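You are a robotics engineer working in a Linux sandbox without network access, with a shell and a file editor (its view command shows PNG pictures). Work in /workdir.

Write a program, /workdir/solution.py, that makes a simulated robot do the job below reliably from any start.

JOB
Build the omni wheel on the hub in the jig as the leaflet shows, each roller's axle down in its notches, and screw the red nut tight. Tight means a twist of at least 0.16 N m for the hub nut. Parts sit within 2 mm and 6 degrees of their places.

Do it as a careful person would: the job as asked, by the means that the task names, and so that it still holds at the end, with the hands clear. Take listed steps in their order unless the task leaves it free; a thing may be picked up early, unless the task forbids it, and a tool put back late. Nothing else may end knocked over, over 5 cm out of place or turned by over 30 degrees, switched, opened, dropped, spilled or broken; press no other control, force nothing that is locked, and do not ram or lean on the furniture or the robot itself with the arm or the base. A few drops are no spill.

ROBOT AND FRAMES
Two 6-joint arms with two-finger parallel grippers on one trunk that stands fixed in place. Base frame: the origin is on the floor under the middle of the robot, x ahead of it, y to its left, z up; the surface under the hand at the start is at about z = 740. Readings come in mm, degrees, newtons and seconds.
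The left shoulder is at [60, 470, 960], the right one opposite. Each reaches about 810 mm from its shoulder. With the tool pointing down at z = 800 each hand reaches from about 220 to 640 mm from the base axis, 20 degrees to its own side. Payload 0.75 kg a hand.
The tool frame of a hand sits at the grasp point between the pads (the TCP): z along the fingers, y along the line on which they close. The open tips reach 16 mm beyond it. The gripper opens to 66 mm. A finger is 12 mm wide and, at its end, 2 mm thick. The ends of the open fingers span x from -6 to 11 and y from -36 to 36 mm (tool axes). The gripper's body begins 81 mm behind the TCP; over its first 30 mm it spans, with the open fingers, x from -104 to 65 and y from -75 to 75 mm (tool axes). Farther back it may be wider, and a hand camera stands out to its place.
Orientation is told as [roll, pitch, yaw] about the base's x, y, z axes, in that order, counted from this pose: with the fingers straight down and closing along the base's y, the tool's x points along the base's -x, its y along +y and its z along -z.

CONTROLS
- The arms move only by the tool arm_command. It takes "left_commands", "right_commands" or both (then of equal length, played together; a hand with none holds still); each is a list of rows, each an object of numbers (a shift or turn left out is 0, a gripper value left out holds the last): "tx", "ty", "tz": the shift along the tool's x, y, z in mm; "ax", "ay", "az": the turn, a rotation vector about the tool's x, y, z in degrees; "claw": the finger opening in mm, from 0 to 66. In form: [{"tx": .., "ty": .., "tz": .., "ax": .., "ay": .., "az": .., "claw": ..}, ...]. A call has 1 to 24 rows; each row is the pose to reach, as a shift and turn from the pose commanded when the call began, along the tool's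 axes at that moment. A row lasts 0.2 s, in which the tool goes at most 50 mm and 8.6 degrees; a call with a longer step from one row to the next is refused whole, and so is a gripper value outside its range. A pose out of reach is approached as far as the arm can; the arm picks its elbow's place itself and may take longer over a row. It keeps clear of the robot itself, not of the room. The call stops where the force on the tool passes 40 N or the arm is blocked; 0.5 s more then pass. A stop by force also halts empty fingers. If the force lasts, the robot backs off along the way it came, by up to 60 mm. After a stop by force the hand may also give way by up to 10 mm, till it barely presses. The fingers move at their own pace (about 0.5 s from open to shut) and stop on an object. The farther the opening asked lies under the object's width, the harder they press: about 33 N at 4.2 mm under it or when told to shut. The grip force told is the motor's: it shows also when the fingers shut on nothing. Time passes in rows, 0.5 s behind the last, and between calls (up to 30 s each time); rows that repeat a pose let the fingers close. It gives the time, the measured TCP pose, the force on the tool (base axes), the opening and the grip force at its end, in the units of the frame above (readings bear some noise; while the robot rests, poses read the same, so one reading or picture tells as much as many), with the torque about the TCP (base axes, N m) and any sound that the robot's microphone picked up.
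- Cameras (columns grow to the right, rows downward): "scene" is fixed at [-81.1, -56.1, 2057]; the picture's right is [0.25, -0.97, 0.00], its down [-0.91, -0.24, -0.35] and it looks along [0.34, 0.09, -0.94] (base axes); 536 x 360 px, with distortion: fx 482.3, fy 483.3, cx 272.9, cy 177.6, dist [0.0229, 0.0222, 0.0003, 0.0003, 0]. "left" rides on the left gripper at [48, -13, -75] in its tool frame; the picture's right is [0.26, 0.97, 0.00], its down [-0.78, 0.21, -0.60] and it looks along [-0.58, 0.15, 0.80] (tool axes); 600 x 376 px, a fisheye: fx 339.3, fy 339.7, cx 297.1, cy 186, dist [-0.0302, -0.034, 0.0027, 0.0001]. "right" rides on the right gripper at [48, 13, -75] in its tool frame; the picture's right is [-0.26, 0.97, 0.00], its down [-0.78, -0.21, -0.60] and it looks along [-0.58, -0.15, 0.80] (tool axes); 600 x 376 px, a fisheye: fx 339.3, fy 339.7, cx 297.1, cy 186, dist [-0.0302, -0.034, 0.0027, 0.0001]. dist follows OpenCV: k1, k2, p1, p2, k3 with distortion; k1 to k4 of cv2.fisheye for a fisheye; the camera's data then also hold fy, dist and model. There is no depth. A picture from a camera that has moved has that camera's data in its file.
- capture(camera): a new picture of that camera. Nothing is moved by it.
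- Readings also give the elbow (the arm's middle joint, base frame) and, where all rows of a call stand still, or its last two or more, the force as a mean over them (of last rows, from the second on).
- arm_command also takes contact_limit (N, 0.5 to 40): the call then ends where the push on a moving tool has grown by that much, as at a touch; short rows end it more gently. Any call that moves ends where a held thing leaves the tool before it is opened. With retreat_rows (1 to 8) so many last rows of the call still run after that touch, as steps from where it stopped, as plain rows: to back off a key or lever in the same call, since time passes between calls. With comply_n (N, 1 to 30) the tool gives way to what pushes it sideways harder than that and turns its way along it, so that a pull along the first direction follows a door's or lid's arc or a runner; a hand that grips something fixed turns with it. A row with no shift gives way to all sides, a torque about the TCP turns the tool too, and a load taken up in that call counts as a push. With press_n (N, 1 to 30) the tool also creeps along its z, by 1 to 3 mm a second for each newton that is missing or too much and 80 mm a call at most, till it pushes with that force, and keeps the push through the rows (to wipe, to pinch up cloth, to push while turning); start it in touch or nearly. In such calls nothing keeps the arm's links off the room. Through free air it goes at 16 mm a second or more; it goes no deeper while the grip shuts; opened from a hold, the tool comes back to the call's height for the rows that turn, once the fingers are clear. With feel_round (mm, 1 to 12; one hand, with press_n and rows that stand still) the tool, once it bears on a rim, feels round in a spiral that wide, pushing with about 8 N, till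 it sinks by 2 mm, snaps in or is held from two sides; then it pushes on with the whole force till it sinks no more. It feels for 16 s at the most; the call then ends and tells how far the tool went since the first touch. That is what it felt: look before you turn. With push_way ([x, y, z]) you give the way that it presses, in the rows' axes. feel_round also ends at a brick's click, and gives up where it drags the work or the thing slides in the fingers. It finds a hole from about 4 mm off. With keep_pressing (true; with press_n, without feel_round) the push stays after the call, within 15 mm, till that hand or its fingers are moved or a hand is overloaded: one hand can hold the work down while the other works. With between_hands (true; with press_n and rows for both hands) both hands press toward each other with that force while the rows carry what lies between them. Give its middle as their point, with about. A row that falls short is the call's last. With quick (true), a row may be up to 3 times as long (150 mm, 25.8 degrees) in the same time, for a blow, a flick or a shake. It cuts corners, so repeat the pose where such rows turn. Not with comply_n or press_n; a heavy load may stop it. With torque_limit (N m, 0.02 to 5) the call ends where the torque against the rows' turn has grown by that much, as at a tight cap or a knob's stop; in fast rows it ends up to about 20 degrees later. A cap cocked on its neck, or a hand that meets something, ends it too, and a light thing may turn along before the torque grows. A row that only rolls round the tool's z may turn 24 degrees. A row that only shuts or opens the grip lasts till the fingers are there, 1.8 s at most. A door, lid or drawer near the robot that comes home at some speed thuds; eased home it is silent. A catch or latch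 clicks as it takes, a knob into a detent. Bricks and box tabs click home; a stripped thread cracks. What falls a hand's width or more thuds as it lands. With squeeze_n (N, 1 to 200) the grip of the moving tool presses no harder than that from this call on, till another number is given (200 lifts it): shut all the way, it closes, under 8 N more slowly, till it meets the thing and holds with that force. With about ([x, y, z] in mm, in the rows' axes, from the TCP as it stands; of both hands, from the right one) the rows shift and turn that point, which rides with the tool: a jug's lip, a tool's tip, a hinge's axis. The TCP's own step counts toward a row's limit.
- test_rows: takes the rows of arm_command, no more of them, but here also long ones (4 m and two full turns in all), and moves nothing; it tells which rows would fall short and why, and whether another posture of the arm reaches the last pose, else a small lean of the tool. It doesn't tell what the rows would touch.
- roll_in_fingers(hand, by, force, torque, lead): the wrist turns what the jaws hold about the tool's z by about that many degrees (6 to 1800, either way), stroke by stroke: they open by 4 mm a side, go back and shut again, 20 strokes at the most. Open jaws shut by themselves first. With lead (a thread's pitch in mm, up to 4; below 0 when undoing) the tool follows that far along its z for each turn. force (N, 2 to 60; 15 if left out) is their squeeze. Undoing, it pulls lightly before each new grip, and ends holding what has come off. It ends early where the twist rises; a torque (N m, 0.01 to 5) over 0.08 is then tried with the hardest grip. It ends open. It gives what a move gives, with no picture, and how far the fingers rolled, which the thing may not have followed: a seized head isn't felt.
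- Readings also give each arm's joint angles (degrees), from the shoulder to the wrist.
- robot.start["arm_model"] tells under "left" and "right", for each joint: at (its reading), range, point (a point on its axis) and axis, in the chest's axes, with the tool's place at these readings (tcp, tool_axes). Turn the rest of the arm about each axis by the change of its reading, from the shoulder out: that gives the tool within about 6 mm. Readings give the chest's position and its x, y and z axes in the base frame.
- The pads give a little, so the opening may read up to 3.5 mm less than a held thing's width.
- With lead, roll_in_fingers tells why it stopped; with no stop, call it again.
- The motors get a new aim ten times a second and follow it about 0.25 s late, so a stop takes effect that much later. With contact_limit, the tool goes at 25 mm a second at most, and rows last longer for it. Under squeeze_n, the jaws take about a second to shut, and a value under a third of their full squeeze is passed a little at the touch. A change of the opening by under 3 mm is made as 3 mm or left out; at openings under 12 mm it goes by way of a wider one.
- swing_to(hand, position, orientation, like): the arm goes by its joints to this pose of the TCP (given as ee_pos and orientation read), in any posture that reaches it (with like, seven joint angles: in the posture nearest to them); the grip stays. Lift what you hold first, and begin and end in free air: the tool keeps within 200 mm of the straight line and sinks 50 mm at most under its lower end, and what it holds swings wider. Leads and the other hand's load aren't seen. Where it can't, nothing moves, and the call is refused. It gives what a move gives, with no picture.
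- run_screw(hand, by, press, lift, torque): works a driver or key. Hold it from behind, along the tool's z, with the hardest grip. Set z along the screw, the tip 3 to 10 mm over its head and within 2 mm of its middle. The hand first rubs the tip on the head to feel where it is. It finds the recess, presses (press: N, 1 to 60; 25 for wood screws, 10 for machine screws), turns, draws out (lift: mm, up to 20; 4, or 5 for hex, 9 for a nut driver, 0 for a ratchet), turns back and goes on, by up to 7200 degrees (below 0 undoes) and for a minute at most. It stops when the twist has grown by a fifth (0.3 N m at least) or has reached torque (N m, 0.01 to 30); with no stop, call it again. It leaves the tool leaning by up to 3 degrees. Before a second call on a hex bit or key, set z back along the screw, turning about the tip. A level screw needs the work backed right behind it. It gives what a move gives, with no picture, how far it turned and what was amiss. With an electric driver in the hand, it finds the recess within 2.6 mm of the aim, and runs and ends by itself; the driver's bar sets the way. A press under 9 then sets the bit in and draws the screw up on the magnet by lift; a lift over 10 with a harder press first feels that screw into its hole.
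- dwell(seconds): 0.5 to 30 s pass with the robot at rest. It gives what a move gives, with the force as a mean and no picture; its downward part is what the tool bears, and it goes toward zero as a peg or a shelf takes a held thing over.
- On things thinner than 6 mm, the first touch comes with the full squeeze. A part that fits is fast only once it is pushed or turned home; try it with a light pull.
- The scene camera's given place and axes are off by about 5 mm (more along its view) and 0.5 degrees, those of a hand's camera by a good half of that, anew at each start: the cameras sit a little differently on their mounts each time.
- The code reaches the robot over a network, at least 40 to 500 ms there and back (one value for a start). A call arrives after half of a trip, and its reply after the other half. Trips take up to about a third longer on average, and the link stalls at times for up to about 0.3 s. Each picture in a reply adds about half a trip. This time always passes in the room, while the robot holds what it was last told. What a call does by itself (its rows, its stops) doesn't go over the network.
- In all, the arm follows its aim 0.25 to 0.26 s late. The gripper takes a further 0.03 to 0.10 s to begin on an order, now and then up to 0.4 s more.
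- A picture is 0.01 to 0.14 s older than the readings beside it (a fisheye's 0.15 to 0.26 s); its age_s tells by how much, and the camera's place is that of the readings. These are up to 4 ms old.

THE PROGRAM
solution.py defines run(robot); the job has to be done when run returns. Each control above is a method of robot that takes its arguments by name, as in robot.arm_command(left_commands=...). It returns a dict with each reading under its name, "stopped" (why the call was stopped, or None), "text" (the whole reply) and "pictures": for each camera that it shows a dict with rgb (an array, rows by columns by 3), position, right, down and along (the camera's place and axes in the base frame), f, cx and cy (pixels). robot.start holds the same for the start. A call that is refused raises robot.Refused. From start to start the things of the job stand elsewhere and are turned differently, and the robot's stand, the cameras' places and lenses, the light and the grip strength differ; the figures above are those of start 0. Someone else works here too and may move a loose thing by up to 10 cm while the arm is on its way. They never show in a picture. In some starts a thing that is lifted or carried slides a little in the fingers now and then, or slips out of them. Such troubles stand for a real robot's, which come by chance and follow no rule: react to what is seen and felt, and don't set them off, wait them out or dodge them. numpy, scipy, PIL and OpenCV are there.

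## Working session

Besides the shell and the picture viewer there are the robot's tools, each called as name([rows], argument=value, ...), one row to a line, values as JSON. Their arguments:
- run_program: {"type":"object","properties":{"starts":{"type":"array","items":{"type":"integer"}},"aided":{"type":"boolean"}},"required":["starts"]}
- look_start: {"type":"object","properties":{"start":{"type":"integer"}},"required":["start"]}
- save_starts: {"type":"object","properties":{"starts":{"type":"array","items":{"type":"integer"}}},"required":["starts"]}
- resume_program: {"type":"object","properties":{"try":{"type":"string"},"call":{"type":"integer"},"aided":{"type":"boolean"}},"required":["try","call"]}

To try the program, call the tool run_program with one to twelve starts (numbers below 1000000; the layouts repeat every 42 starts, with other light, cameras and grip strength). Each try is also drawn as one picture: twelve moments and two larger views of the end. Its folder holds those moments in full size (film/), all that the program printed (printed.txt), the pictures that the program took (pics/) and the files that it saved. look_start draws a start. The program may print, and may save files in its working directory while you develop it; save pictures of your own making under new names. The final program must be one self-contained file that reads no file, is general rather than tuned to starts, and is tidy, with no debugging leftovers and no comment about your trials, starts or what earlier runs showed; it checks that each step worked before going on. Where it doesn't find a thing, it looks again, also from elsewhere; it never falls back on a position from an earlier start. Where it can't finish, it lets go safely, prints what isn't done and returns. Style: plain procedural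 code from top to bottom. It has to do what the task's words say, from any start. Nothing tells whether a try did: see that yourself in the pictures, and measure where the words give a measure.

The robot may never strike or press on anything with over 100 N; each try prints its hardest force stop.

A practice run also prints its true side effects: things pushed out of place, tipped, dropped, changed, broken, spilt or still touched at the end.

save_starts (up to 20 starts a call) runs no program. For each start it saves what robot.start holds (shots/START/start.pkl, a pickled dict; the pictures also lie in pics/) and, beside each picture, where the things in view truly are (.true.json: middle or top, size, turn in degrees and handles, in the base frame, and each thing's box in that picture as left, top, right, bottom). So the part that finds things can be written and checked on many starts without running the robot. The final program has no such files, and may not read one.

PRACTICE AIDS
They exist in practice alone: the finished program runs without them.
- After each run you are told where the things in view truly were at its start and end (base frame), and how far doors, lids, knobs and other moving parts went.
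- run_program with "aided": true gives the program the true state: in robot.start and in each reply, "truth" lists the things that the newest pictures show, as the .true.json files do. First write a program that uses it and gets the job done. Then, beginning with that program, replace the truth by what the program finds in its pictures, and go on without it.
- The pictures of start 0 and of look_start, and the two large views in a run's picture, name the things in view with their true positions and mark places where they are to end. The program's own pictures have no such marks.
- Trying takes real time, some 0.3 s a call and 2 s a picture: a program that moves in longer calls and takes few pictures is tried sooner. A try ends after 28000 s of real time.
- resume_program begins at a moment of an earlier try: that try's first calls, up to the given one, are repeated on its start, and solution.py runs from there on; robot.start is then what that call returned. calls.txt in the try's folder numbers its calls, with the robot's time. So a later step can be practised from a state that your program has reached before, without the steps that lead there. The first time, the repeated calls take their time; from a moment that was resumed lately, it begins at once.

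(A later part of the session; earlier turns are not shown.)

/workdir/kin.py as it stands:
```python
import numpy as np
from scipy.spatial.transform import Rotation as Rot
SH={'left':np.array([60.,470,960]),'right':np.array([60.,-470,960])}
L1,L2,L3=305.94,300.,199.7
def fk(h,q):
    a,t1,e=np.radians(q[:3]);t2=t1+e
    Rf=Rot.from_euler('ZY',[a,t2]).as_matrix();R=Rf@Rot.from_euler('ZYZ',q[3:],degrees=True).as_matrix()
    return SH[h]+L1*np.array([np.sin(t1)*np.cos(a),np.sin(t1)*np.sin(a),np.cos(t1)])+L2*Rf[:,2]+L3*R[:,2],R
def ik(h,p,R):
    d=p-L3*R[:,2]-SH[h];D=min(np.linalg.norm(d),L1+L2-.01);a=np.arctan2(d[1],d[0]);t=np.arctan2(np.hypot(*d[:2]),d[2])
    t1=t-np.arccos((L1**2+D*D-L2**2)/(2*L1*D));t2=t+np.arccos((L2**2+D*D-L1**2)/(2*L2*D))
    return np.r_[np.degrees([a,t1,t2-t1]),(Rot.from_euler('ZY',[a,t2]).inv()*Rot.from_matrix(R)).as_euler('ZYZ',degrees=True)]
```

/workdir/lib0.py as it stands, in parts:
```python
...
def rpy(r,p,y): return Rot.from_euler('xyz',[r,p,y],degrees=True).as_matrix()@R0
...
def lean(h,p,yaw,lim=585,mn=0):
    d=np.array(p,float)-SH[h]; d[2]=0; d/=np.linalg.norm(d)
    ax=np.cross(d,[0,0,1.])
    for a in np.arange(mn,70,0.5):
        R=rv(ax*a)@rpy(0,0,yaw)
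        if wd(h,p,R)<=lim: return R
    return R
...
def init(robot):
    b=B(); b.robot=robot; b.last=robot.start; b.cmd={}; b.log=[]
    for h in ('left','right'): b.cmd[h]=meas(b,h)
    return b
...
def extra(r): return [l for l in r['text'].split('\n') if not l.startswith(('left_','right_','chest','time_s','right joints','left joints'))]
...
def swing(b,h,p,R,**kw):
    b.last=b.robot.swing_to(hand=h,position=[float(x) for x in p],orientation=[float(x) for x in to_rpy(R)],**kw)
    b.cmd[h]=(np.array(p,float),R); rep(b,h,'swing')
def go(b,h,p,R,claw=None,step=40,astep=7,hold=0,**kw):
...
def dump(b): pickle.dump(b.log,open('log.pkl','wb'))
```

```bash
cd /workdir; cat > body.py <<'E'
def rows_q(b,h,Q):
    p0,Rc=b.cmd[h];rows=[]
    for q in Q:
        p,R=fk(h,q);rows.append(dict(zip(('tx','ty','tz','ax','ay','az'),map(float,np.r_[Rc.T@(p-p0),Rot.from_matrix(Rc.T@R).as_rotvec(degrees=True)]))))
    b.last=b.robot.arm_command(**{h+'_commands':rows});b.cmd[h]=(p,R)
    if extra(b.last): print(extra(b.last))
    return b.last
def run(robot):
    b=init(robot); b.quiet=1; out=[]
    swing(b,'left',[300,400,1000],rpy(0,0,0)); swing(b,'right',[300,-400,1000],rpy(0,0,0))
    A=np.array([1,3.5,2.5,1.5,1.5,2])
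    for h in ('left','right'):
        sg=1 if h=='left' else -1
        for p,yaw,mn in (([300,sg*300,880],0,0),([400,sg*150,880],sg*40,10),([480,sg*30,880],-sg*90,15),([540,sg*0,890],0,20)):
            R=lean(h,p,yaw,mn=mn,lim=595 if p[0]>500 else 585);go(b,h,p,R);q=ik(h,np.array(p,float),R)
            for mode,s in [('loop',[1,1,1,1,1,1])]*3+[('loop',[-1,-1,-1,-1,-1,-1])]*2+[('loop',[1,1,-1,1,-1,1])]*2+[('slow',[1,1,1,1,1,1])]*2+[('dither',[1,1,1,1,1,1]),('dither',[-1,-1,-1,-1,-1,-1]),('dither',[1,1,-1,1,-1,1])]:
                s=np.array(s)
                f={'loop':[.5,1,1,.75,.5,.25,0,0],'slow':[.5,1,1,.75,.5,.4,.3,.25,.2,.15,.1,.05,0,0],'dither':np.repeat([.6,-.5,.42,-.36,.3,-.25,.2,-.16,.12,-.08,.04,0],2)}[mode]
                r=rows_q(b,h,[q-s*A*k for k in f]);rec=dict(h=h,q=q,mode=mode,s=s,r={k:v for k,v in r.items() if k.startswith(h)})
                r=robot.dwell(seconds=3);rec['r2']={k:v for k,v in r.items() if k.startswith(h)};out.append(rec)
        go(b,h,[300,sg*400,1000],rpy(0,0,0))
    pickle.dump(out,open('fr.pkl','wb'))
E
cat lib0.py kin.py body.py > solution.py
```

```text
(no output)
```

run_program(starts=[5])

```text
start 5: the program crashed; ended at 146 s after 47 calls; force stops 0; side effects: none; picture: runs/008_start5/film.png
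truly, at the start (base frame, mm): notched plate middle [395.0, -292.0, 747.0], turned 60.0 degrees; star plate middle [572.0, -269.0, 748.0], turned -179.0 degrees; rubber roller middle [534.0, -129.0, 752.0], turned 87.0 degrees; rubber roller middle [412.0, -146.0, 752.0], turned 158.0 degrees; rubber roller middle [564.0, 99.0, 761.0], turned 125.0 degrees; rubber roller middle [411.0, -45.0, 752.0], turned 84.0 degrees; rubber roller middle [383.0, 264.0, 752.0], turned -150.0 degrees; rubber roller middle [323.0, 144.0, 752.0], turned -159.0 degrees; rubber roller middle [505.0, 73.0, 761.0], turned 15.0 degrees; rubber roller middle [686.0, 262.0, 752.0], turned -85.0 degrees; hub nut middle [305.0, -131.0, 747.0], turned -70.0 degrees; wheel hub middle [490.0, -20.0, 782.0], turned -90.0 degrees; parts board middle [494.0, 128.0, 746.0], turned -81.0 degrees
truly, at the end (base frame, mm): notched plate middle [395.0, -292.0, 747.0], turned 60.0 degrees; star plate middle [572.0, -269.0, 748.0], turned -179.0 degrees; rubber roller middle [534.0, -129.0, 752.0], turned 87.0 degrees; rubber roller middle [412.0, -146.0, 752.0], turned 158.0 degrees; rubber roller middle [564.0, 99.0, 761.0], turned 125.0 degrees; rubber roller middle [411.0, -45.0, 752.0], turned 84.0 degrees; rubber roller middle [383.0, 264.0, 752.0], turned -150.0 degrees; rubber roller middle [323.0, 144.0, 752.0], turned -159.0 degrees; rubber roller middle [505.0, 73.0, 761.0], turned 15.0 degrees; rubber roller middle [686.0, 262.0, 752.0], turned -85.0 degrees; hub nut middle [305.0, -131.0, 747.0], turned -70.0 degrees; parts board middle [494.0, 128.0, 746.0], turned -81.0 degrees; wheel hub middle [490.0, -20.0, 782.0], turned -90.0 degrees; red lead middle [443.0, -465.0, 743.0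]; black lead middle [438.0, -570.0, 743.0]; red plug middle [536.0, -441.0, 746.0], turned -90.0 degrees
Traceback (most recent call last):
  File "solution.py", line 85, in run
    r=rows_q(b,h,[q-s*A*k for k in f]);rec=dict(h=h,q=q,mode=mode,s=s,r={k:v for k,v in r.items() if k.startswith(h)})
  File "solution.py", line 71, in rows_q
    b.last=b.robot.arm_command(**{h+'_commands':rows});b.cmd[h]=(p,R)
           ~~~~~~~~~~~~~~~~~~~^^^^^^^^^^^^^^^^^^^^^^^^
Refused: row 3 steps farther than a row can; nothing moved
```

```bash
cd /workdir; cat > e3.py <<'E'
from kin import *
from lib0 import rpy
import pickle,glob,sys
np.set_printoptions(suppress=True,linewidth=200)
for d in pickle.load(open(sorted(glob.glob('runs/*/fr.pkl'))[-1],'rb'))[:48]:
    h=d['h'];r=d['r'];p=np.array(r[h+'_ee_pos']);q=ik(h,p,rpy(*r[h+'_orientation']))
    if d['mode']=='dither' and d['s'][2]<0: print(d['q'].round(0))
    print(d['mode'][:2],''.join('+' if s>0 else '-' for s in d['s']),(d['q']-q).round(2),(p-fk(h,d['q'])[0]).round(1),(d['r2'][h+'_ee_pos']-p).round(1))
E
python3 e3.py
```

```text
Traceback (most recent call last):
  File "/workdir/e3.py", line 5, in <module>
    for d in pickle.load(open(sorted(glob.glob('runs/*/fr.pkl'))[-1],'rb'))[:48]:
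                              ~~~~~~~~~~~~~~~~~~~~~~~~~~~~~~~~~~^^^^
IndexError: list index out of range
```

```bash
cd /workdir; sed -i 's/np.repeat(\[.6,-.5,.42,-.36,.3,-.25,.2,-.16,.12,-.08,.04,0\],2)/np.repeat([.46,-.4,.35,-.3,.26,-.22,.18,-.14,.1,-.07,.04,0],2)/; s/A=np.array(\[1,3.5,2.5,1.5,1.5,2\])/A=np.array([1,3.5,2.2,1.5,1.3,2])/; s/r=robot.dwell(seconds=3)/r=robot.dwell(seconds=1)/' body.py; sed -i "s/for h in ('left','right'):\$/for h in ('right',):/" body.py; cat lib0.py kin.py body.py > solution.py
```

```text
(no output)
```

run_program(starts=[5,6,7,8], aided=true)

```text
start 5: the program crashed; ended at 230 s after 97 calls; force stops 0; side effects: none; picture: runs/009_start5/film.png
truly, at the start (base frame, mm): notched plate middle [395.0, -292.0, 747.0], turned 60.0 degrees; star plate middle [572.0, -269.0, 748.0], turned -179.0 degrees; rubber roller middle [534.0, -129.0, 752.0], turned 87.0 degrees; rubber roller middle [412.0, -146.0, 752.0], turned 158.0 degrees; rubber roller middle [564.0, 99.0, 761.0], turned 125.0 degrees; rubber roller middle [411.0, -45.0, 752.0], turned 84.0 degrees; rubber roller middle [383.0, 264.0, 752.0], turned -150.0 degrees; rubber roller middle [323.0, 144.0, 752.0], turned -159.0 degrees; rubber roller middle [505.0, 73.0, 761.0], turned 15.0 degrees; rubber roller middle [686.0, 262.0, 752.0], turned -85.0 degrees; hub nut middle [305.0, -131.0, 747.0], turned -70.0 degrees; wheel hub middle [490.0, -20.0, 782.0], turned -90.0 degrees; parts board middle [494.0, 128.0, 746.0], turned -81.0 degrees
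truly, at the end (base frame, mm): notched plate middle [395.0, -292.0, 747.0], turned 60.0 degrees; star plate middle [572.0, -269.0, 748.0], turned -179.0 degrees; rubber roller middle [534.0, -129.0, 752.0], turned 87.0 degrees; rubber roller middle [412.0, -146.0, 752.0], turned 158.0 degrees; rubber roller middle [564.0, 99.0, 761.0], turned 125.0 degrees; rubber roller middle [411.0, -45.0, 752.0], turned 84.0 degrees; rubber roller middle [383.0, 264.0, 752.0], turned -150.0 degrees; rubber roller middle [323.0, 144.0, 752.0], turned -159.0 degrees; rubber roller middle [505.0, 73.0, 761.0], turned 15.0 degrees; rubber roller middle [686.0, 262.0, 752.0], turned -85.0 degrees; hub nut middle [305.0, -131.0, 747.0], turned -70.0 degrees; wheel hub middle [490.0, -20.0, 782.0], turned -90.0 degrees; parts board middle [494.0, 128.0, 746.0], turned -81.0 degrees; leaflet middle [785.0, -19.0, 873.0], turned -83.0 degrees
Traceback (most recent call last):
  File "solution.py", line 85, in run
    r=rows_q(b,h,[q-s*A*k for k in f]);rec=dict(h=h,q=q,mode=mode,s=s,r={k:v for k,v in r.items() if k.startswith(h)})
  File "solution.py", line 71, in rows_q
    b.last=b.robot.arm_command(**{h+'_commands':rows});b.cmd[h]=(p,R)
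           ~~~~~~~~~~~~~~~~~~~^^^^^^^^^^^^^^^^^^^^^^^^
Refused: row 3 steps farther than a row can; nothing moved

start 6: the program crashed; ended at 220 s after 97 calls; force stops 0; side effects: none; picture: runs/009_start6/film.png
truly, at the start (base frame, mm): notched plate middle [398.0, -59.0, 747.0], turned -168.0 degrees; star plate middle [570.0, -114.0, 748.0], turned -9.0 degrees; rubber roller middle [527.0, 191.0, 752.0], turned -101.0 degrees; rubber roller middle [540.0, 393.0, 752.0], turned 141.0 degrees; rubber roller middle [396.0, 70.0, 752.0], turned -72.0 degrees; rubber roller middle [413.0, 175.0, 752.0], turned 36.0 degrees; rubber roller middle [590.0, 120.0, 752.0], turned 97.0 degrees; rubber roller middle [430.0, 407.0, 752.0], turned -166.0 degrees; rubber roller middle [601.0, 35.0, 752.0], turned 3.0 degrees; rubber roller middle [601.0, 296.0, 761.0], turned 141.0 degrees; hub nut middle [333.0, 136.0, 747.0], turned 23.0 degrees; wheel hub middle [490.0, 130.0, 782.0], turned -90.0 degrees; parts board middle [474.0, 283.0, 746.0], turned -93.0 degrees; red lead middle [443.0, -315.0, 743.0]; red plug middle [536.0, -291.0, 746.0], turned -90.0 degrees; red plug middle [536.0, -339.0, 746.0], turned -90.0 degrees
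truly, at the end (base frame, mm): notched plate middle [398.0, -59.0, 747.0], turned -168.0 degrees; star plate middle [570.0, -114.0, 748.0], turned -9.0 degrees; rubber roller middle [527.0, 191.0, 752.0], turned -101.0 degrees; rubber roller middle [540.0, 393.0, 752.0], turned 141.0 degrees; rubber roller middle [396.0, 70.0, 752.0], turned -72.0 degrees; rubber roller middle [413.0, 175.0, 752.0], turned 36.0 degrees; rubber roller middle [590.0, 120.0, 752.0], turned 97.0 degrees; rubber roller middle [430.0, 407.0, 752.0], turned -166.0 degrees; rubber roller middle [601.0, 35.0, 752.0], turned 3.0 degrees; rubber roller middle [601.0, 296.0, 761.0], turned 141.0 degrees; hub nut middle [333.0, 136.0, 747.0], turned 23.0 degrees; wheel hub middle [490.0, 130.0, 782.0], turned -90.0 degrees; leaflet middle [805.0, 169.0, 873.0], turned -105.0 degrees; red plug middle [536.0, -291.0, 746.0], turned -90.0 degrees; parts board middle [474.0, 283.0, 746.0], turned -93.0 degrees; red lead middle [443.0, -315.0, 743.0]
Traceback (most recent call last):
  File "solution.py", line 85, in run
    r=rows_q(b,h,[q-s*A*k for k in f]);rec=dict(h=h,q=q,mode=mode,s=s,r={k:v for k,v in r.items() if k.startswith(h)})
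  File "solution.py", line 71, in rows_q
    b.last=b.robot.arm_command(**{h+'_commands':rows});b.cmd[h]=(p,R)
           ~~~~~~~~~~~~~~~~~~~^^^^^^^^^^^^^^^^^^^^^^^^
Refused: row 3 steps farther than a row can; nothing moved

start 7: the program crashed; ended at 230 s after 97 calls; force stops 0; side effects: none; picture: runs/009_start7/film.png
truly, at the start (base frame, mm): notched plate middle [397.0, -198.0, 747.0], turned 0.0 degrees; star plate middle [554.0, -240.0, 748.0], turned 30.0 degrees; rubber roller middle [649.0, 222.0, 752.0], turned -50.0 degrees; rubber roller middle [287.0, 82.0, 752.0], turned 171.0 degrees; rubber roller middle [518.0, 192.0, 761.0], turned 170.0 degrees; rubber roller middle [625.0, 68.0, 752.0], turned -151.0 degrees; rubber roller middle [650.0, 309.0, 752.0], turned -42.0 degrees; rubber roller middle [520.0, 318.0, 752.0], turned 126.0 degrees; rubber roller middle [371.0, 192.0, 761.0], turned 40.0 degrees; rubber roller middle [457.0, 108.0, 752.0], turned -63.0 degrees; hub nut middle [361.0, 57.0, 747.0], turned -21.0 degrees; wheel hub middle [490.0, 30.0, 782.0], turned -90.0 degrees; parts board middle [480.0, 205.0, 746.0], turned -90.0 degrees
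truly, at the end (base frame, mm): notched plate middle [397.0, -198.0, 747.0], turned 0.0 degrees; star plate middle [554.0, -240.0, 748.0], turned 30.0 degrees; rubber roller middle [649.0, 222.0, 752.0], turned -50.0 degrees; rubber roller middle [287.0, 82.0, 752.0], turned 171.0 degrees; rubber roller middle [518.0, 192.0, 761.0], turned 170.0 degrees; rubber roller middle [625.0, 68.0, 752.0], turned -151.0 degrees; rubber roller middle [650.0, 309.0, 752.0], turned -42.0 degrees; rubber roller middle [520.0, 318.0, 752.0], turned 126.0 degrees; rubber roller middle [371.0, 192.0, 761.0], turned 40.0 degrees; rubber roller middle [457.0, 108.0, 752.0], turned -63.0 degrees; hub nut middle [361.0, 57.0, 747.0], turned -21.0 degrees; wheel hub middle [490.0, 30.0, 782.0], turned -90.0 degrees; leaflet middle [769.0, -60.0, 873.0], turned -90.0 degrees; parts board middle [480.0, 205.0, 746.0], turned -90.0 degrees; red plug middle [536.0, -391.0, 746.0], turned -90.0 degrees; red lead middle [443.0, -415.0, 743.0]
Traceback (most recent call last):
  File "solution.py", line 85, in run
    r=rows_q(b,h,[q-s*A*k for k in f]);rec=dict(h=h,q=q,mode=mode,s=s,r={k:v for k,v in r.items() if k.startswith(h)})
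  File "solution.py", line 71, in rows_q
    b.last=b.robot.arm_command(**{h+'_commands':rows});b.cmd[h]=(p,R)
           ~~~~~~~~~~~~~~~~~~~^^^^^^^^^^^^^^^^^^^^^^^^
Refused: row 3 steps farther than a row can; nothing moved

start 8: the program crashed; ended at 225 s after 97 calls; force stops 0; side effects: none; picture: runs/009_start8/film.png
truly, at the start (base frame, mm): notched plate middle [287.0, -245.0, 747.0], turned 32.0 degrees; star plate middle [489.0, -96.0, 748.0], turned -155.0 degrees; rubber roller middle [366.0, 195.0, 761.0], turned 24.0 degrees; rubber roller middle [530.0, 160.0, 752.0], turned 175.0 degrees; rubber roller middle [461.0, 244.0, 761.0], turned -73.0 degrees; rubber roller middle [362.0, 364.0, 752.0], turned 84.0 degrees; rubber roller middle [297.0, 102.0, 752.0], turned 143.0 degrees; rubber roller middle [209.0, 95.0, 752.0], turned 153.0 degrees; rubber roller middle [543.0, 218.0, 752.0], turned 6.0 degrees; rubber roller middle [448.0, 361.0, 752.0], turned 54.0 degrees; hub nut middle [467.0, 109.0, 747.0], turned -173.0 degrees; wheel hub middle [390.0, 80.0, 782.0], turned -90.0 degrees; parts board middle [364.0, 239.0, 746.0], turned -88.0 degrees; red plug middle [436.0, -341.0, 746.0], turned -90.0 degrees; red lead middle [343.0, -365.0, 743.0]; leaflet middle [689.0, 152.0, 873.0], turned -88.0 degrees
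truly, at the end (base frame, mm): notched plate middle [287.0, -245.0, 747.0], turned 32.0 degrees; star plate middle [489.0, -96.0, 748.0], turned -155.0 degrees; rubber roller middle [366.0, 195.0, 761.0], turned 24.0 degrees; rubber roller middle [530.0, 160.0, 752.0], turned 175.0 degrees; rubber roller middle [461.0, 244.0, 761.0], turned -73.0 degrees; rubber roller middle [362.0, 364.0, 752.0], turned 84.0 degrees; rubber roller middle [297.0, 102.0, 752.0], turned 143.0 degrees; rubber roller middle [209.0, 95.0, 752.0], turned 153.0 degrees; rubber roller middle [543.0, 218.0, 752.0], turned 6.0 degrees; rubber roller middle [448.0, 361.0, 752.0], turned 54.0 degrees; hub nut middle [467.0, 109.0, 747.0], turned -173.0 degrees; wheel hub middle [390.0, 80.0, 782.0], turned -90.0 degrees; leaflet middle [689.0, 152.0, 873.0], turned -88.0 degrees; parts board middle [364.0, 239.0, 746.0], turned -88.0 degrees; red plug middle [436.0, -341.0, 746.0], turned -90.0 degrees; red plug middle [436.0, -389.0, 746.0], turned -90.0 degrees
Traceback (most recent call last):
  File "solution.py", line 85, in run
    r=rows_q(b,h,[q-s*A*k for k in f]);rec=dict(h=h,q=q,mode=mode,s=s,r={k:v for k,v in r.items() if k.startswith(h)})
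  File "solution.py", line 71, in rows_q
    b.last=b.robot.arm_command(**{h+'_commands':rows});b.cmd[h]=(p,R)
           ~~~~~~~~~~~~~~~~~~~^^^^^^^^^^^^^^^^^^^^^^^^
Refused: row 3 steps farther than a row can; nothing moved
```

```bash
cd /workdir; python3 e3.py
```

```text
Traceback (most recent call last):
  File "/workdir/e3.py", line 5, in <module>
    for d in pickle.load(open(sorted(glob.glob('runs/*/fr.pkl'))[-1],'rb'))[:48]:
                              ~~~~~~~~~~~~~~~~~~~~~~~~~~~~~~~~~~^^^^
IndexError: list index out of range
```

```bash
cd /workdir; python3 - <<'E'
s=open('body.py').read()
s=s.replace("[.46,-.4,.35,-.3,.26,-.22,.18,-.14,.1,-.07,.04,0],2)","[.3,-.28,.25,-.22,.19,-.16,.13,-.1,.08,-.05,.03,0],2)")
s=s.replace(";out.append(rec)",";out.append(rec);pickle.dump(out,open('fr.pkl','wb'))").replace("r=robot.dwell(seconds=1);","")
s=s.replace("([300,sg*300,880],0,0),","([300,sg*300,880],0,0),").replace("([400,sg*150,880],sg*40,10),","")
open('body.py','w').write(s)
E
cat lib0.py kin.py body.py > solution.py
```

```text
(no output)
```

run_program(starts=[5], aided=true)

```text
start 5: the program ran to its end; ended at 133 s after 42 calls; force stops 0; side effects: none; picture: runs/010_start5/film.png
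truly, at the start (base frame, mm): notched plate middle [395.0, -292.0, 747.0], turned 60.0 degrees; star plate middle [572.0, -269.0, 748.0], turned -179.0 degrees; rubber roller middle [534.0, -129.0, 752.0], turned 87.0 degrees; rubber roller middle [412.0, -146.0, 752.0], turned 158.0 degrees; rubber roller middle [564.0, 99.0, 761.0], turned 125.0 degrees; rubber roller middle [411.0, -45.0, 752.0], turned 84.0 degrees; rubber roller middle [383.0, 264.0, 752.0], turned -150.0 degrees; rubber roller middle [323.0, 144.0, 752.0], turned -159.0 degrees; rubber roller middle [505.0, 73.0, 761.0], turned 15.0 degrees; rubber roller middle [686.0, 262.0, 752.0], turned -85.0 degrees; hub nut middle [305.0, -131.0, 747.0], turned -70.0 degrees; wheel hub middle [490.0, -20.0, 782.0], turned -90.0 degrees; parts board middle [494.0, 128.0, 746.0], turned -81.0 degrees
truly, at the end (base frame, mm): notched plate middle [395.0, -292.0, 747.0], turned 60.0 degrees; star plate middle [572.0, -269.0, 748.0], turned -179.0 degrees; rubber roller middle [534.0, -129.0, 752.0], turned 87.0 degrees; rubber roller middle [412.0, -146.0, 752.0], turned 158.0 degrees; rubber roller middle [564.0, 99.0, 761.0], turned 125.0 degrees; rubber roller middle [411.0, -45.0, 752.0], turned 84.0 degrees; rubber roller middle [383.0, 264.0, 752.0], turned -150.0 degrees; rubber roller middle [323.0, 144.0, 752.0], turned -159.0 degrees; rubber roller middle [505.0, 73.0, 761.0], turned 15.0 degrees; rubber roller middle [686.0, 262.0, 752.0], turned -85.0 degrees; hub nut middle [305.0, -131.0, 747.0], turned -70.0 degrees; red lead middle [443.0, -465.0, 743.0]; black lead middle [438.0, -570.0, 743.0]; red plug middle [536.0, -441.0, 746.0], turned -90.0 degrees; red plug middle [536.0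, -489.0, 746.0], turned -90.0 degrees; black plug middle [537.0, -546.0, 746.0], turned -90.0 degrees
```

```bash
cd /workdir; sed -i "s/,(d\['r2'\].*$/)/" e3.py; python3 e3.py
```

```text
lo ++++++ [ 0.47 -0.13 -0.18  0.18  0.33  0.37] [ 1.5 -2.5 -1.4]
lo ++++++ [ 0.1   0.11 -0.18  0.28  0.04  0.14] [ 0.  -1.6 -0.2]
lo ++++++ [ 0.13  0.03 -0.3   0.28  0.24 -0.04] [-0.1 -1.8 -1.1]
lo ------ [-0.09 -1.12 -0.72 -0.19 -0.26 -0.06] [-6.6 -3.5 -8.6]
lo ------ [-0.25 -1.26 -0.47  0.05 -0.27 -0.47] [-5.5 -2.5 -8.3]
lo ++-+-+ [ 0.27 -0.1  -0.89  0.01  0.13  0.17] [-3.8 -4.4 -4.2]
lo ++-+-+ [ 0.41 -0.24 -0.48 -0.03 -0.36  0.43] [-2.8 -4.4 -3.2]
sl ++++++ [ 0.12 -0.19 -0.01  0.28  0.16  0.05] [ 1. -1. -1.]
sl ++++++ [ 0.04 -0.04 -0.02  0.18  0.09  0.14] [ 0.5 -0.5 -0.3]
di ++++++ [ 0.05 -0.98 -0.17 -0.03  0.07  0.18] [-1.8 -1.5 -5.7]
[ 35.  10. 117.  -0.  53.  35.]
di ------ [ 0.09 -0.37 -0.44 -0.06  0.23 -0.07] [-2.  -1.8 -3.7]
[ 35.  10. 117.  -0.  53.  35.]
di ++-+-+ [ 0.14 -0.69 -0.43 -0.14  0.1   0.23] [-2.7 -2.3 -5.3]
lo ++++++ [ 0.22 -0.36 -0.04  0.08  0.    0.26] [ 1.4 -2.3 -4.1]
lo ++++++ [ 0.27 -0.3  -0.58  0.07  0.34  0.33] [ 1.  -3.4 -6.4]
lo ++++++ [ 0.07 -0.2  -0.7   0.34  0.49 -0.17] [ 0.2 -2.4 -5.9]
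lo ------ [-0.18 -2.74  0.51 -0.23 -0.69 -0.25] [ -5.1  -1.5 -26.5]
lo ------ [-0.09 -2.19  0.15 -0.16 -0.46  0.07] [ -4.1  -2.2 -22.7]
lo ++-+-+ [ 0.2  -0.8  -0.17  0.11 -0.41  0.15] [-0.5 -4.1 -9.9]
lo ++-+-+ [-0.03 -0.68 -0.33  0.48 -0.38 -0.19] [-1.7 -3.5 -9.5]
sl ++++++ [-0.03 -0.69 -0.24  0.36 -0.18 -0.29] [-1.2 -2.5 -8.9]
sl ++++++ [ 0.1  -0.44 -0.32  0.26  0.08  0.12] [ 0.2 -2.6 -6.6]
di ++++++ [ 0.07 -1.34 -0.54  0.04  0.14  0.18] [ -2.1  -3.4 -17.3]
[ 46.  58.  41.  -0.  66. -44.]
di ------ [ 0.01 -1.49 -0.06 -0.04 -0.61 -0.1 ] [ -3.2  -3.3 -16.6]
[ 46.  58.  41.  -0.  66. -44.]
di ++-+-+ [ 0.   -1.1  -0.48  0.06  0.06 -0.22] [ -2.3  -2.7 -14.5]
lo ++++++ [ 0.09 -0.83  0.57 -0.   -0.22  0.23] [ 0.8 -0.7 -6.2]
lo ++++++ [-0.03 -0.18 -1.06 -0.02  0.07 -0.15] [-2.8 -2.1 -9.1]
lo ++++++ [ 0.29 -0.26 -1.49 -0.08  0.51  0.47] [ -0.4  -4.8 -12.3]
lo ------ [-0.21 -2.72  0.45 -0.05 -0.91 -0.57] [ -5.7  -1.9 -30. ]
lo ------ [-0.25 -3.4   1.37 -0.15 -1.35 -0.52] [ -5.8  -1.  -32.5]
lo ++-+-+ [ 0.17 -0.8  -0.04 -0.06 -0.67  0.38] [ -1.1  -3.6 -10.7]
lo ++-+-+ [ 0.15 -0.71 -0.29 -0.15 -0.65  0.26] [ -1.9  -3.7 -11.2]
sl ++++++ [ 0.07 -0.28 -1.16  0.22  0.48  0.14] [ -0.9  -2.9 -10.4]
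sl ++++++ [ 0.19 -0.6  -0.6  -0.11 -0.11  0.36] [ -0.9  -3.5 -11.2]
di ++++++ [ 0.09 -2.11  0.31 -0.17 -0.83  0.19] [ -2.9  -3.6 -23.7]
[44. 68. 22.  0. 63. 44.]
di ------ [ 0.02 -1.17 -0.29 -0.08 -0.47  0.04] [ -2.9  -2.8 -16.3]
[44. 68. 22.  0. 63. 44.]
di ++-+-+ [-0.09 -2.2   0.51 -0.05 -0.44 -0.22] [ -2.9  -1.1 -23. ]
```

```bash
cd /workdir && ls -la && cat lib0.py kin.py && cat stats.py
```

```text
total 284
drwxr-xr-x  7 agent agent   4096 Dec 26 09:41 .
drwxr-xr-x 22 root  root    4096 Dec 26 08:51 ..
-rw-r--r--  1 agent agent   1572 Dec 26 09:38 body.py
-rw-r--r--  1 agent agent    965 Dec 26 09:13 e1.py
-rw-r--r--  1 agent agent    672 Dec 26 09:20 e2.py
-rw-r--r--  1 agent agent    460 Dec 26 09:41 e3.py
-rw-r--r--  1 agent agent   1761 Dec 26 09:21 e4.py
-rw-r--r--  1 agent agent   1017 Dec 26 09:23 e5.py
-rw-r--r--  1 agent agent   3783 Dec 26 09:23 e6.py
-rw-r--r--  1 agent agent   1478 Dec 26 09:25 e7.py
-rw-r--r--  1 agent agent 189121 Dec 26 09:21 errs.pkl
-rw-r--r--  1 agent agent    781 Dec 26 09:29 kin.py
-rw-r--r--  1 agent agent   2754 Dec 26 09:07 lib0.py
-rw-r--r--  1 agent agent    849 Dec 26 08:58 mont.py
drwxr-xr-x  2 agent agent   4096 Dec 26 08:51 pics
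drwxr-xr-x 14 agent agent   4096 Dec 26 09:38 runs
drwxr-xr-x 34 agent agent   4096 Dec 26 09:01 shots
-rw-r--r--  1 agent agent   5107 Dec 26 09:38 solution.py
drwxr-xr-x  3 agent agent   4096 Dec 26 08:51 start0
-rw-r--r--  1 agent agent    773 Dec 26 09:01 stats.py
drwxr-xr-x  2 agent agent   4096 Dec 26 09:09 v
-rw-r--r--  1 agent agent  11156 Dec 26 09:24 vis0.py
import numpy as np, pickle, cv2, time
from scipy.spatial.transform import Rotation as Rot
R0=np.diag([-1.,1,-1])
SH={'left':np.array([60.,470,960]),'right':np.array([60.,-470,960])}
def rpy(r,p,y): return Rot.from_euler('xyz',[r,p,y],degrees=True).as_matrix()@R0
def to_rpy(R): return Rot.from_matrix(R@R0).as_euler('xyz',degrees=True)
def rv(v): return Rot.from_rotvec(v,degrees=True).as_matrix()
def wd(h,p,R): return np.linalg.norm(np.array(p)-200*R[:,2]-SH[h])
def lean(h,p,yaw,lim=585,mn=0):
    d=np.array(p,float)-SH[h]; d[2]=0; d/=np.linalg.norm(d)
    ax=np.cross(d,[0,0,1.])
    for a in np.arange(mn,70,0.5):
        R=rv(ax*a)@rpy(0,0,yaw)
        if wd(h,p,R)<=lim: return R
    return R
class B: pass
def init(robot):
    b=B(); b.robot=robot; b.last=robot.start; b.cmd={}; b.log=[]
    for h in ('left','right'): b.cmd[h]=meas(b,h)
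    return b
def meas(b,h): return np.array(b.last[h+'_ee_pos'],float), rpy(*b.last[h+'_orientation'])
def extra(r): return [l for l in r['text'].split('\n') if not l.startswith(('left_','right_','chest','time_s','right joints','left joints'))]
def rep(b,h,what):
    if getattr(b,'quiet',0) and not extra(b.last): return
    p,R=b.cmd[h]; pm,Rm=meas(b,h)
    print(what,h,np.round(p,1),'err',np.round(pm-p,1),np.round(Rot.from_matrix(Rm@R.T).as_rotvec(degrees=True),1),'F',b.last[h+'_force'],'w',b.last[h+'_gripper_width'],b.last[h+'_gripper_force'],'t',b.last['time_s'],extra(b.last))
def swing(b,h,p,R,**kw):
    b.last=b.robot.swing_to(hand=h,position=[float(x) for x in p],orientation=[float(x) for x in to_rpy(R)],**kw)
    b.cmd[h]=(np.array(p,float),R); rep(b,h,'swing')
def go(b,h,p,R,claw=None,step=40,astep=7,hold=0,**kw):
    p=np.array(p,float)
    assert wd(h,p,R)<600,(p,wd(h,p,R))
    while True:
        p0,Rc=b.cmd[h]
        d=Rc.T@(p-p0); rv=Rot.from_matrix(Rc.T@R).as_rotvec(degrees=True)
        n=max(1,int(np.ceil(max(np.linalg.norm(d)/step,np.linalg.norm(rv)/astep))))
        m=min(n,24-hold)
        rows=[]
        for i in list(range(1,m+1))+[m]*hold:
            f=i/n
            r=dict(zip(('tx','ty','tz','ax','ay','az'),map(float,np.r_[d*f,rv*f])))
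            if claw is not None: r['claw']=claw
            rows.append(r)
        b.last=b.robot.arm_command(**{h+'_commands':rows},**kw)
        b.cmd[h]=(p0+Rc@d*m/n, Rc@Rot.from_rotvec(rv*m/n,degrees=True).as_matrix())
        if 'out of reach' in b.last['text']: b.cmd[h]=meas(b,h); break
        if m==n or b.last['stopped']: break
    rep(b,h,'go')
    return b.last
def cap(b,c,tag=''):
    r=b.robot.capture(camera=c)
    b.log.append(dict(tag=tag,cam=c,r=r,cmd={k:v for k,v in b.cmd.items()},last={k:v for k,v in b.last.items() if k!='pictures'}))
    return r
def dump(b): pickle.dump(b.log,open('log.pkl','wb'))
import numpy as np
from scipy.spatial.transform import Rotation as Rot
SH={'left':np.array([60.,470,960]),'right':np.array([60.,-470,960])}
L1,L2,L3=305.94,300.,199.7
def fk(h,q):
    a,t1,e=np.radians(q[:3]);t2=t1+e
    Rf=Rot.from_euler('ZY',[a,t2]).as_matrix();R=Rf@Rot.from_euler('ZYZ',q[3:],degrees=True).as_matrix()
    return SH[h]+L1*np.array([np.sin(t1)*np.cos(a),np.sin(t1)*np.sin(a),np.cos(t1)])+L2*Rf[:,2]+L3*R[:,2],R
def ik(h,p,R):
    d=p-L3*R[:,2]-SH[h];D=min(np.linalg.norm(d),L1+L2-.01);a=np.arctan2(d[1],d[0]);t=np.arctan2(np.hypot(*d[:2]),d[2])
    t1=t-np.arccos((L1**2+D*D-L2**2)/(2*L1*D));t2=t+np.arccos((L2**2+D*D-L1**2)/(2*L2*D))
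    return np.r_[np.degrees([a,t1,t2-t1]),(Rot.from_euler('ZY',[a,t2]).inv()*Rot.from_matrix(R)).as_euler('ZYZ',degrees=True)]
import json,glob,numpy as np,pickle
for s in range(32):
    T={}
    for c in ('scene','left','right'):
        for t in json.load(open(f'shots/{s}/pics/000_{c}.true.json'))['things']:
            T[(t['name'],tuple(t['centre']))]=t
    d=pickle.load(open(f'shots/{s}/start.pkl','rb'))
    out=f'{s}: '
    for n in ('wheel hub','notched plate','star plate','hub nut','parts board','leaflet'):
        for k,t in T.items():
            if k[0]==n: out+=f"{n[:5]} {[int(x) for x in t['centre']]} y{int(t['yaw'])} "+(f"tilt{t['tilt']} " if t['tilt'] else '')
    print(out)
    print('     ',[ (*[int(x) for x in t['centre']],int(t['tilt'])) for k,t in T.items() if k[0]=='rubber roller'])
    if s<3: print(set(k[0] for k in T), [t for k,t in T.items() if k[0]=='leaflet'])
```

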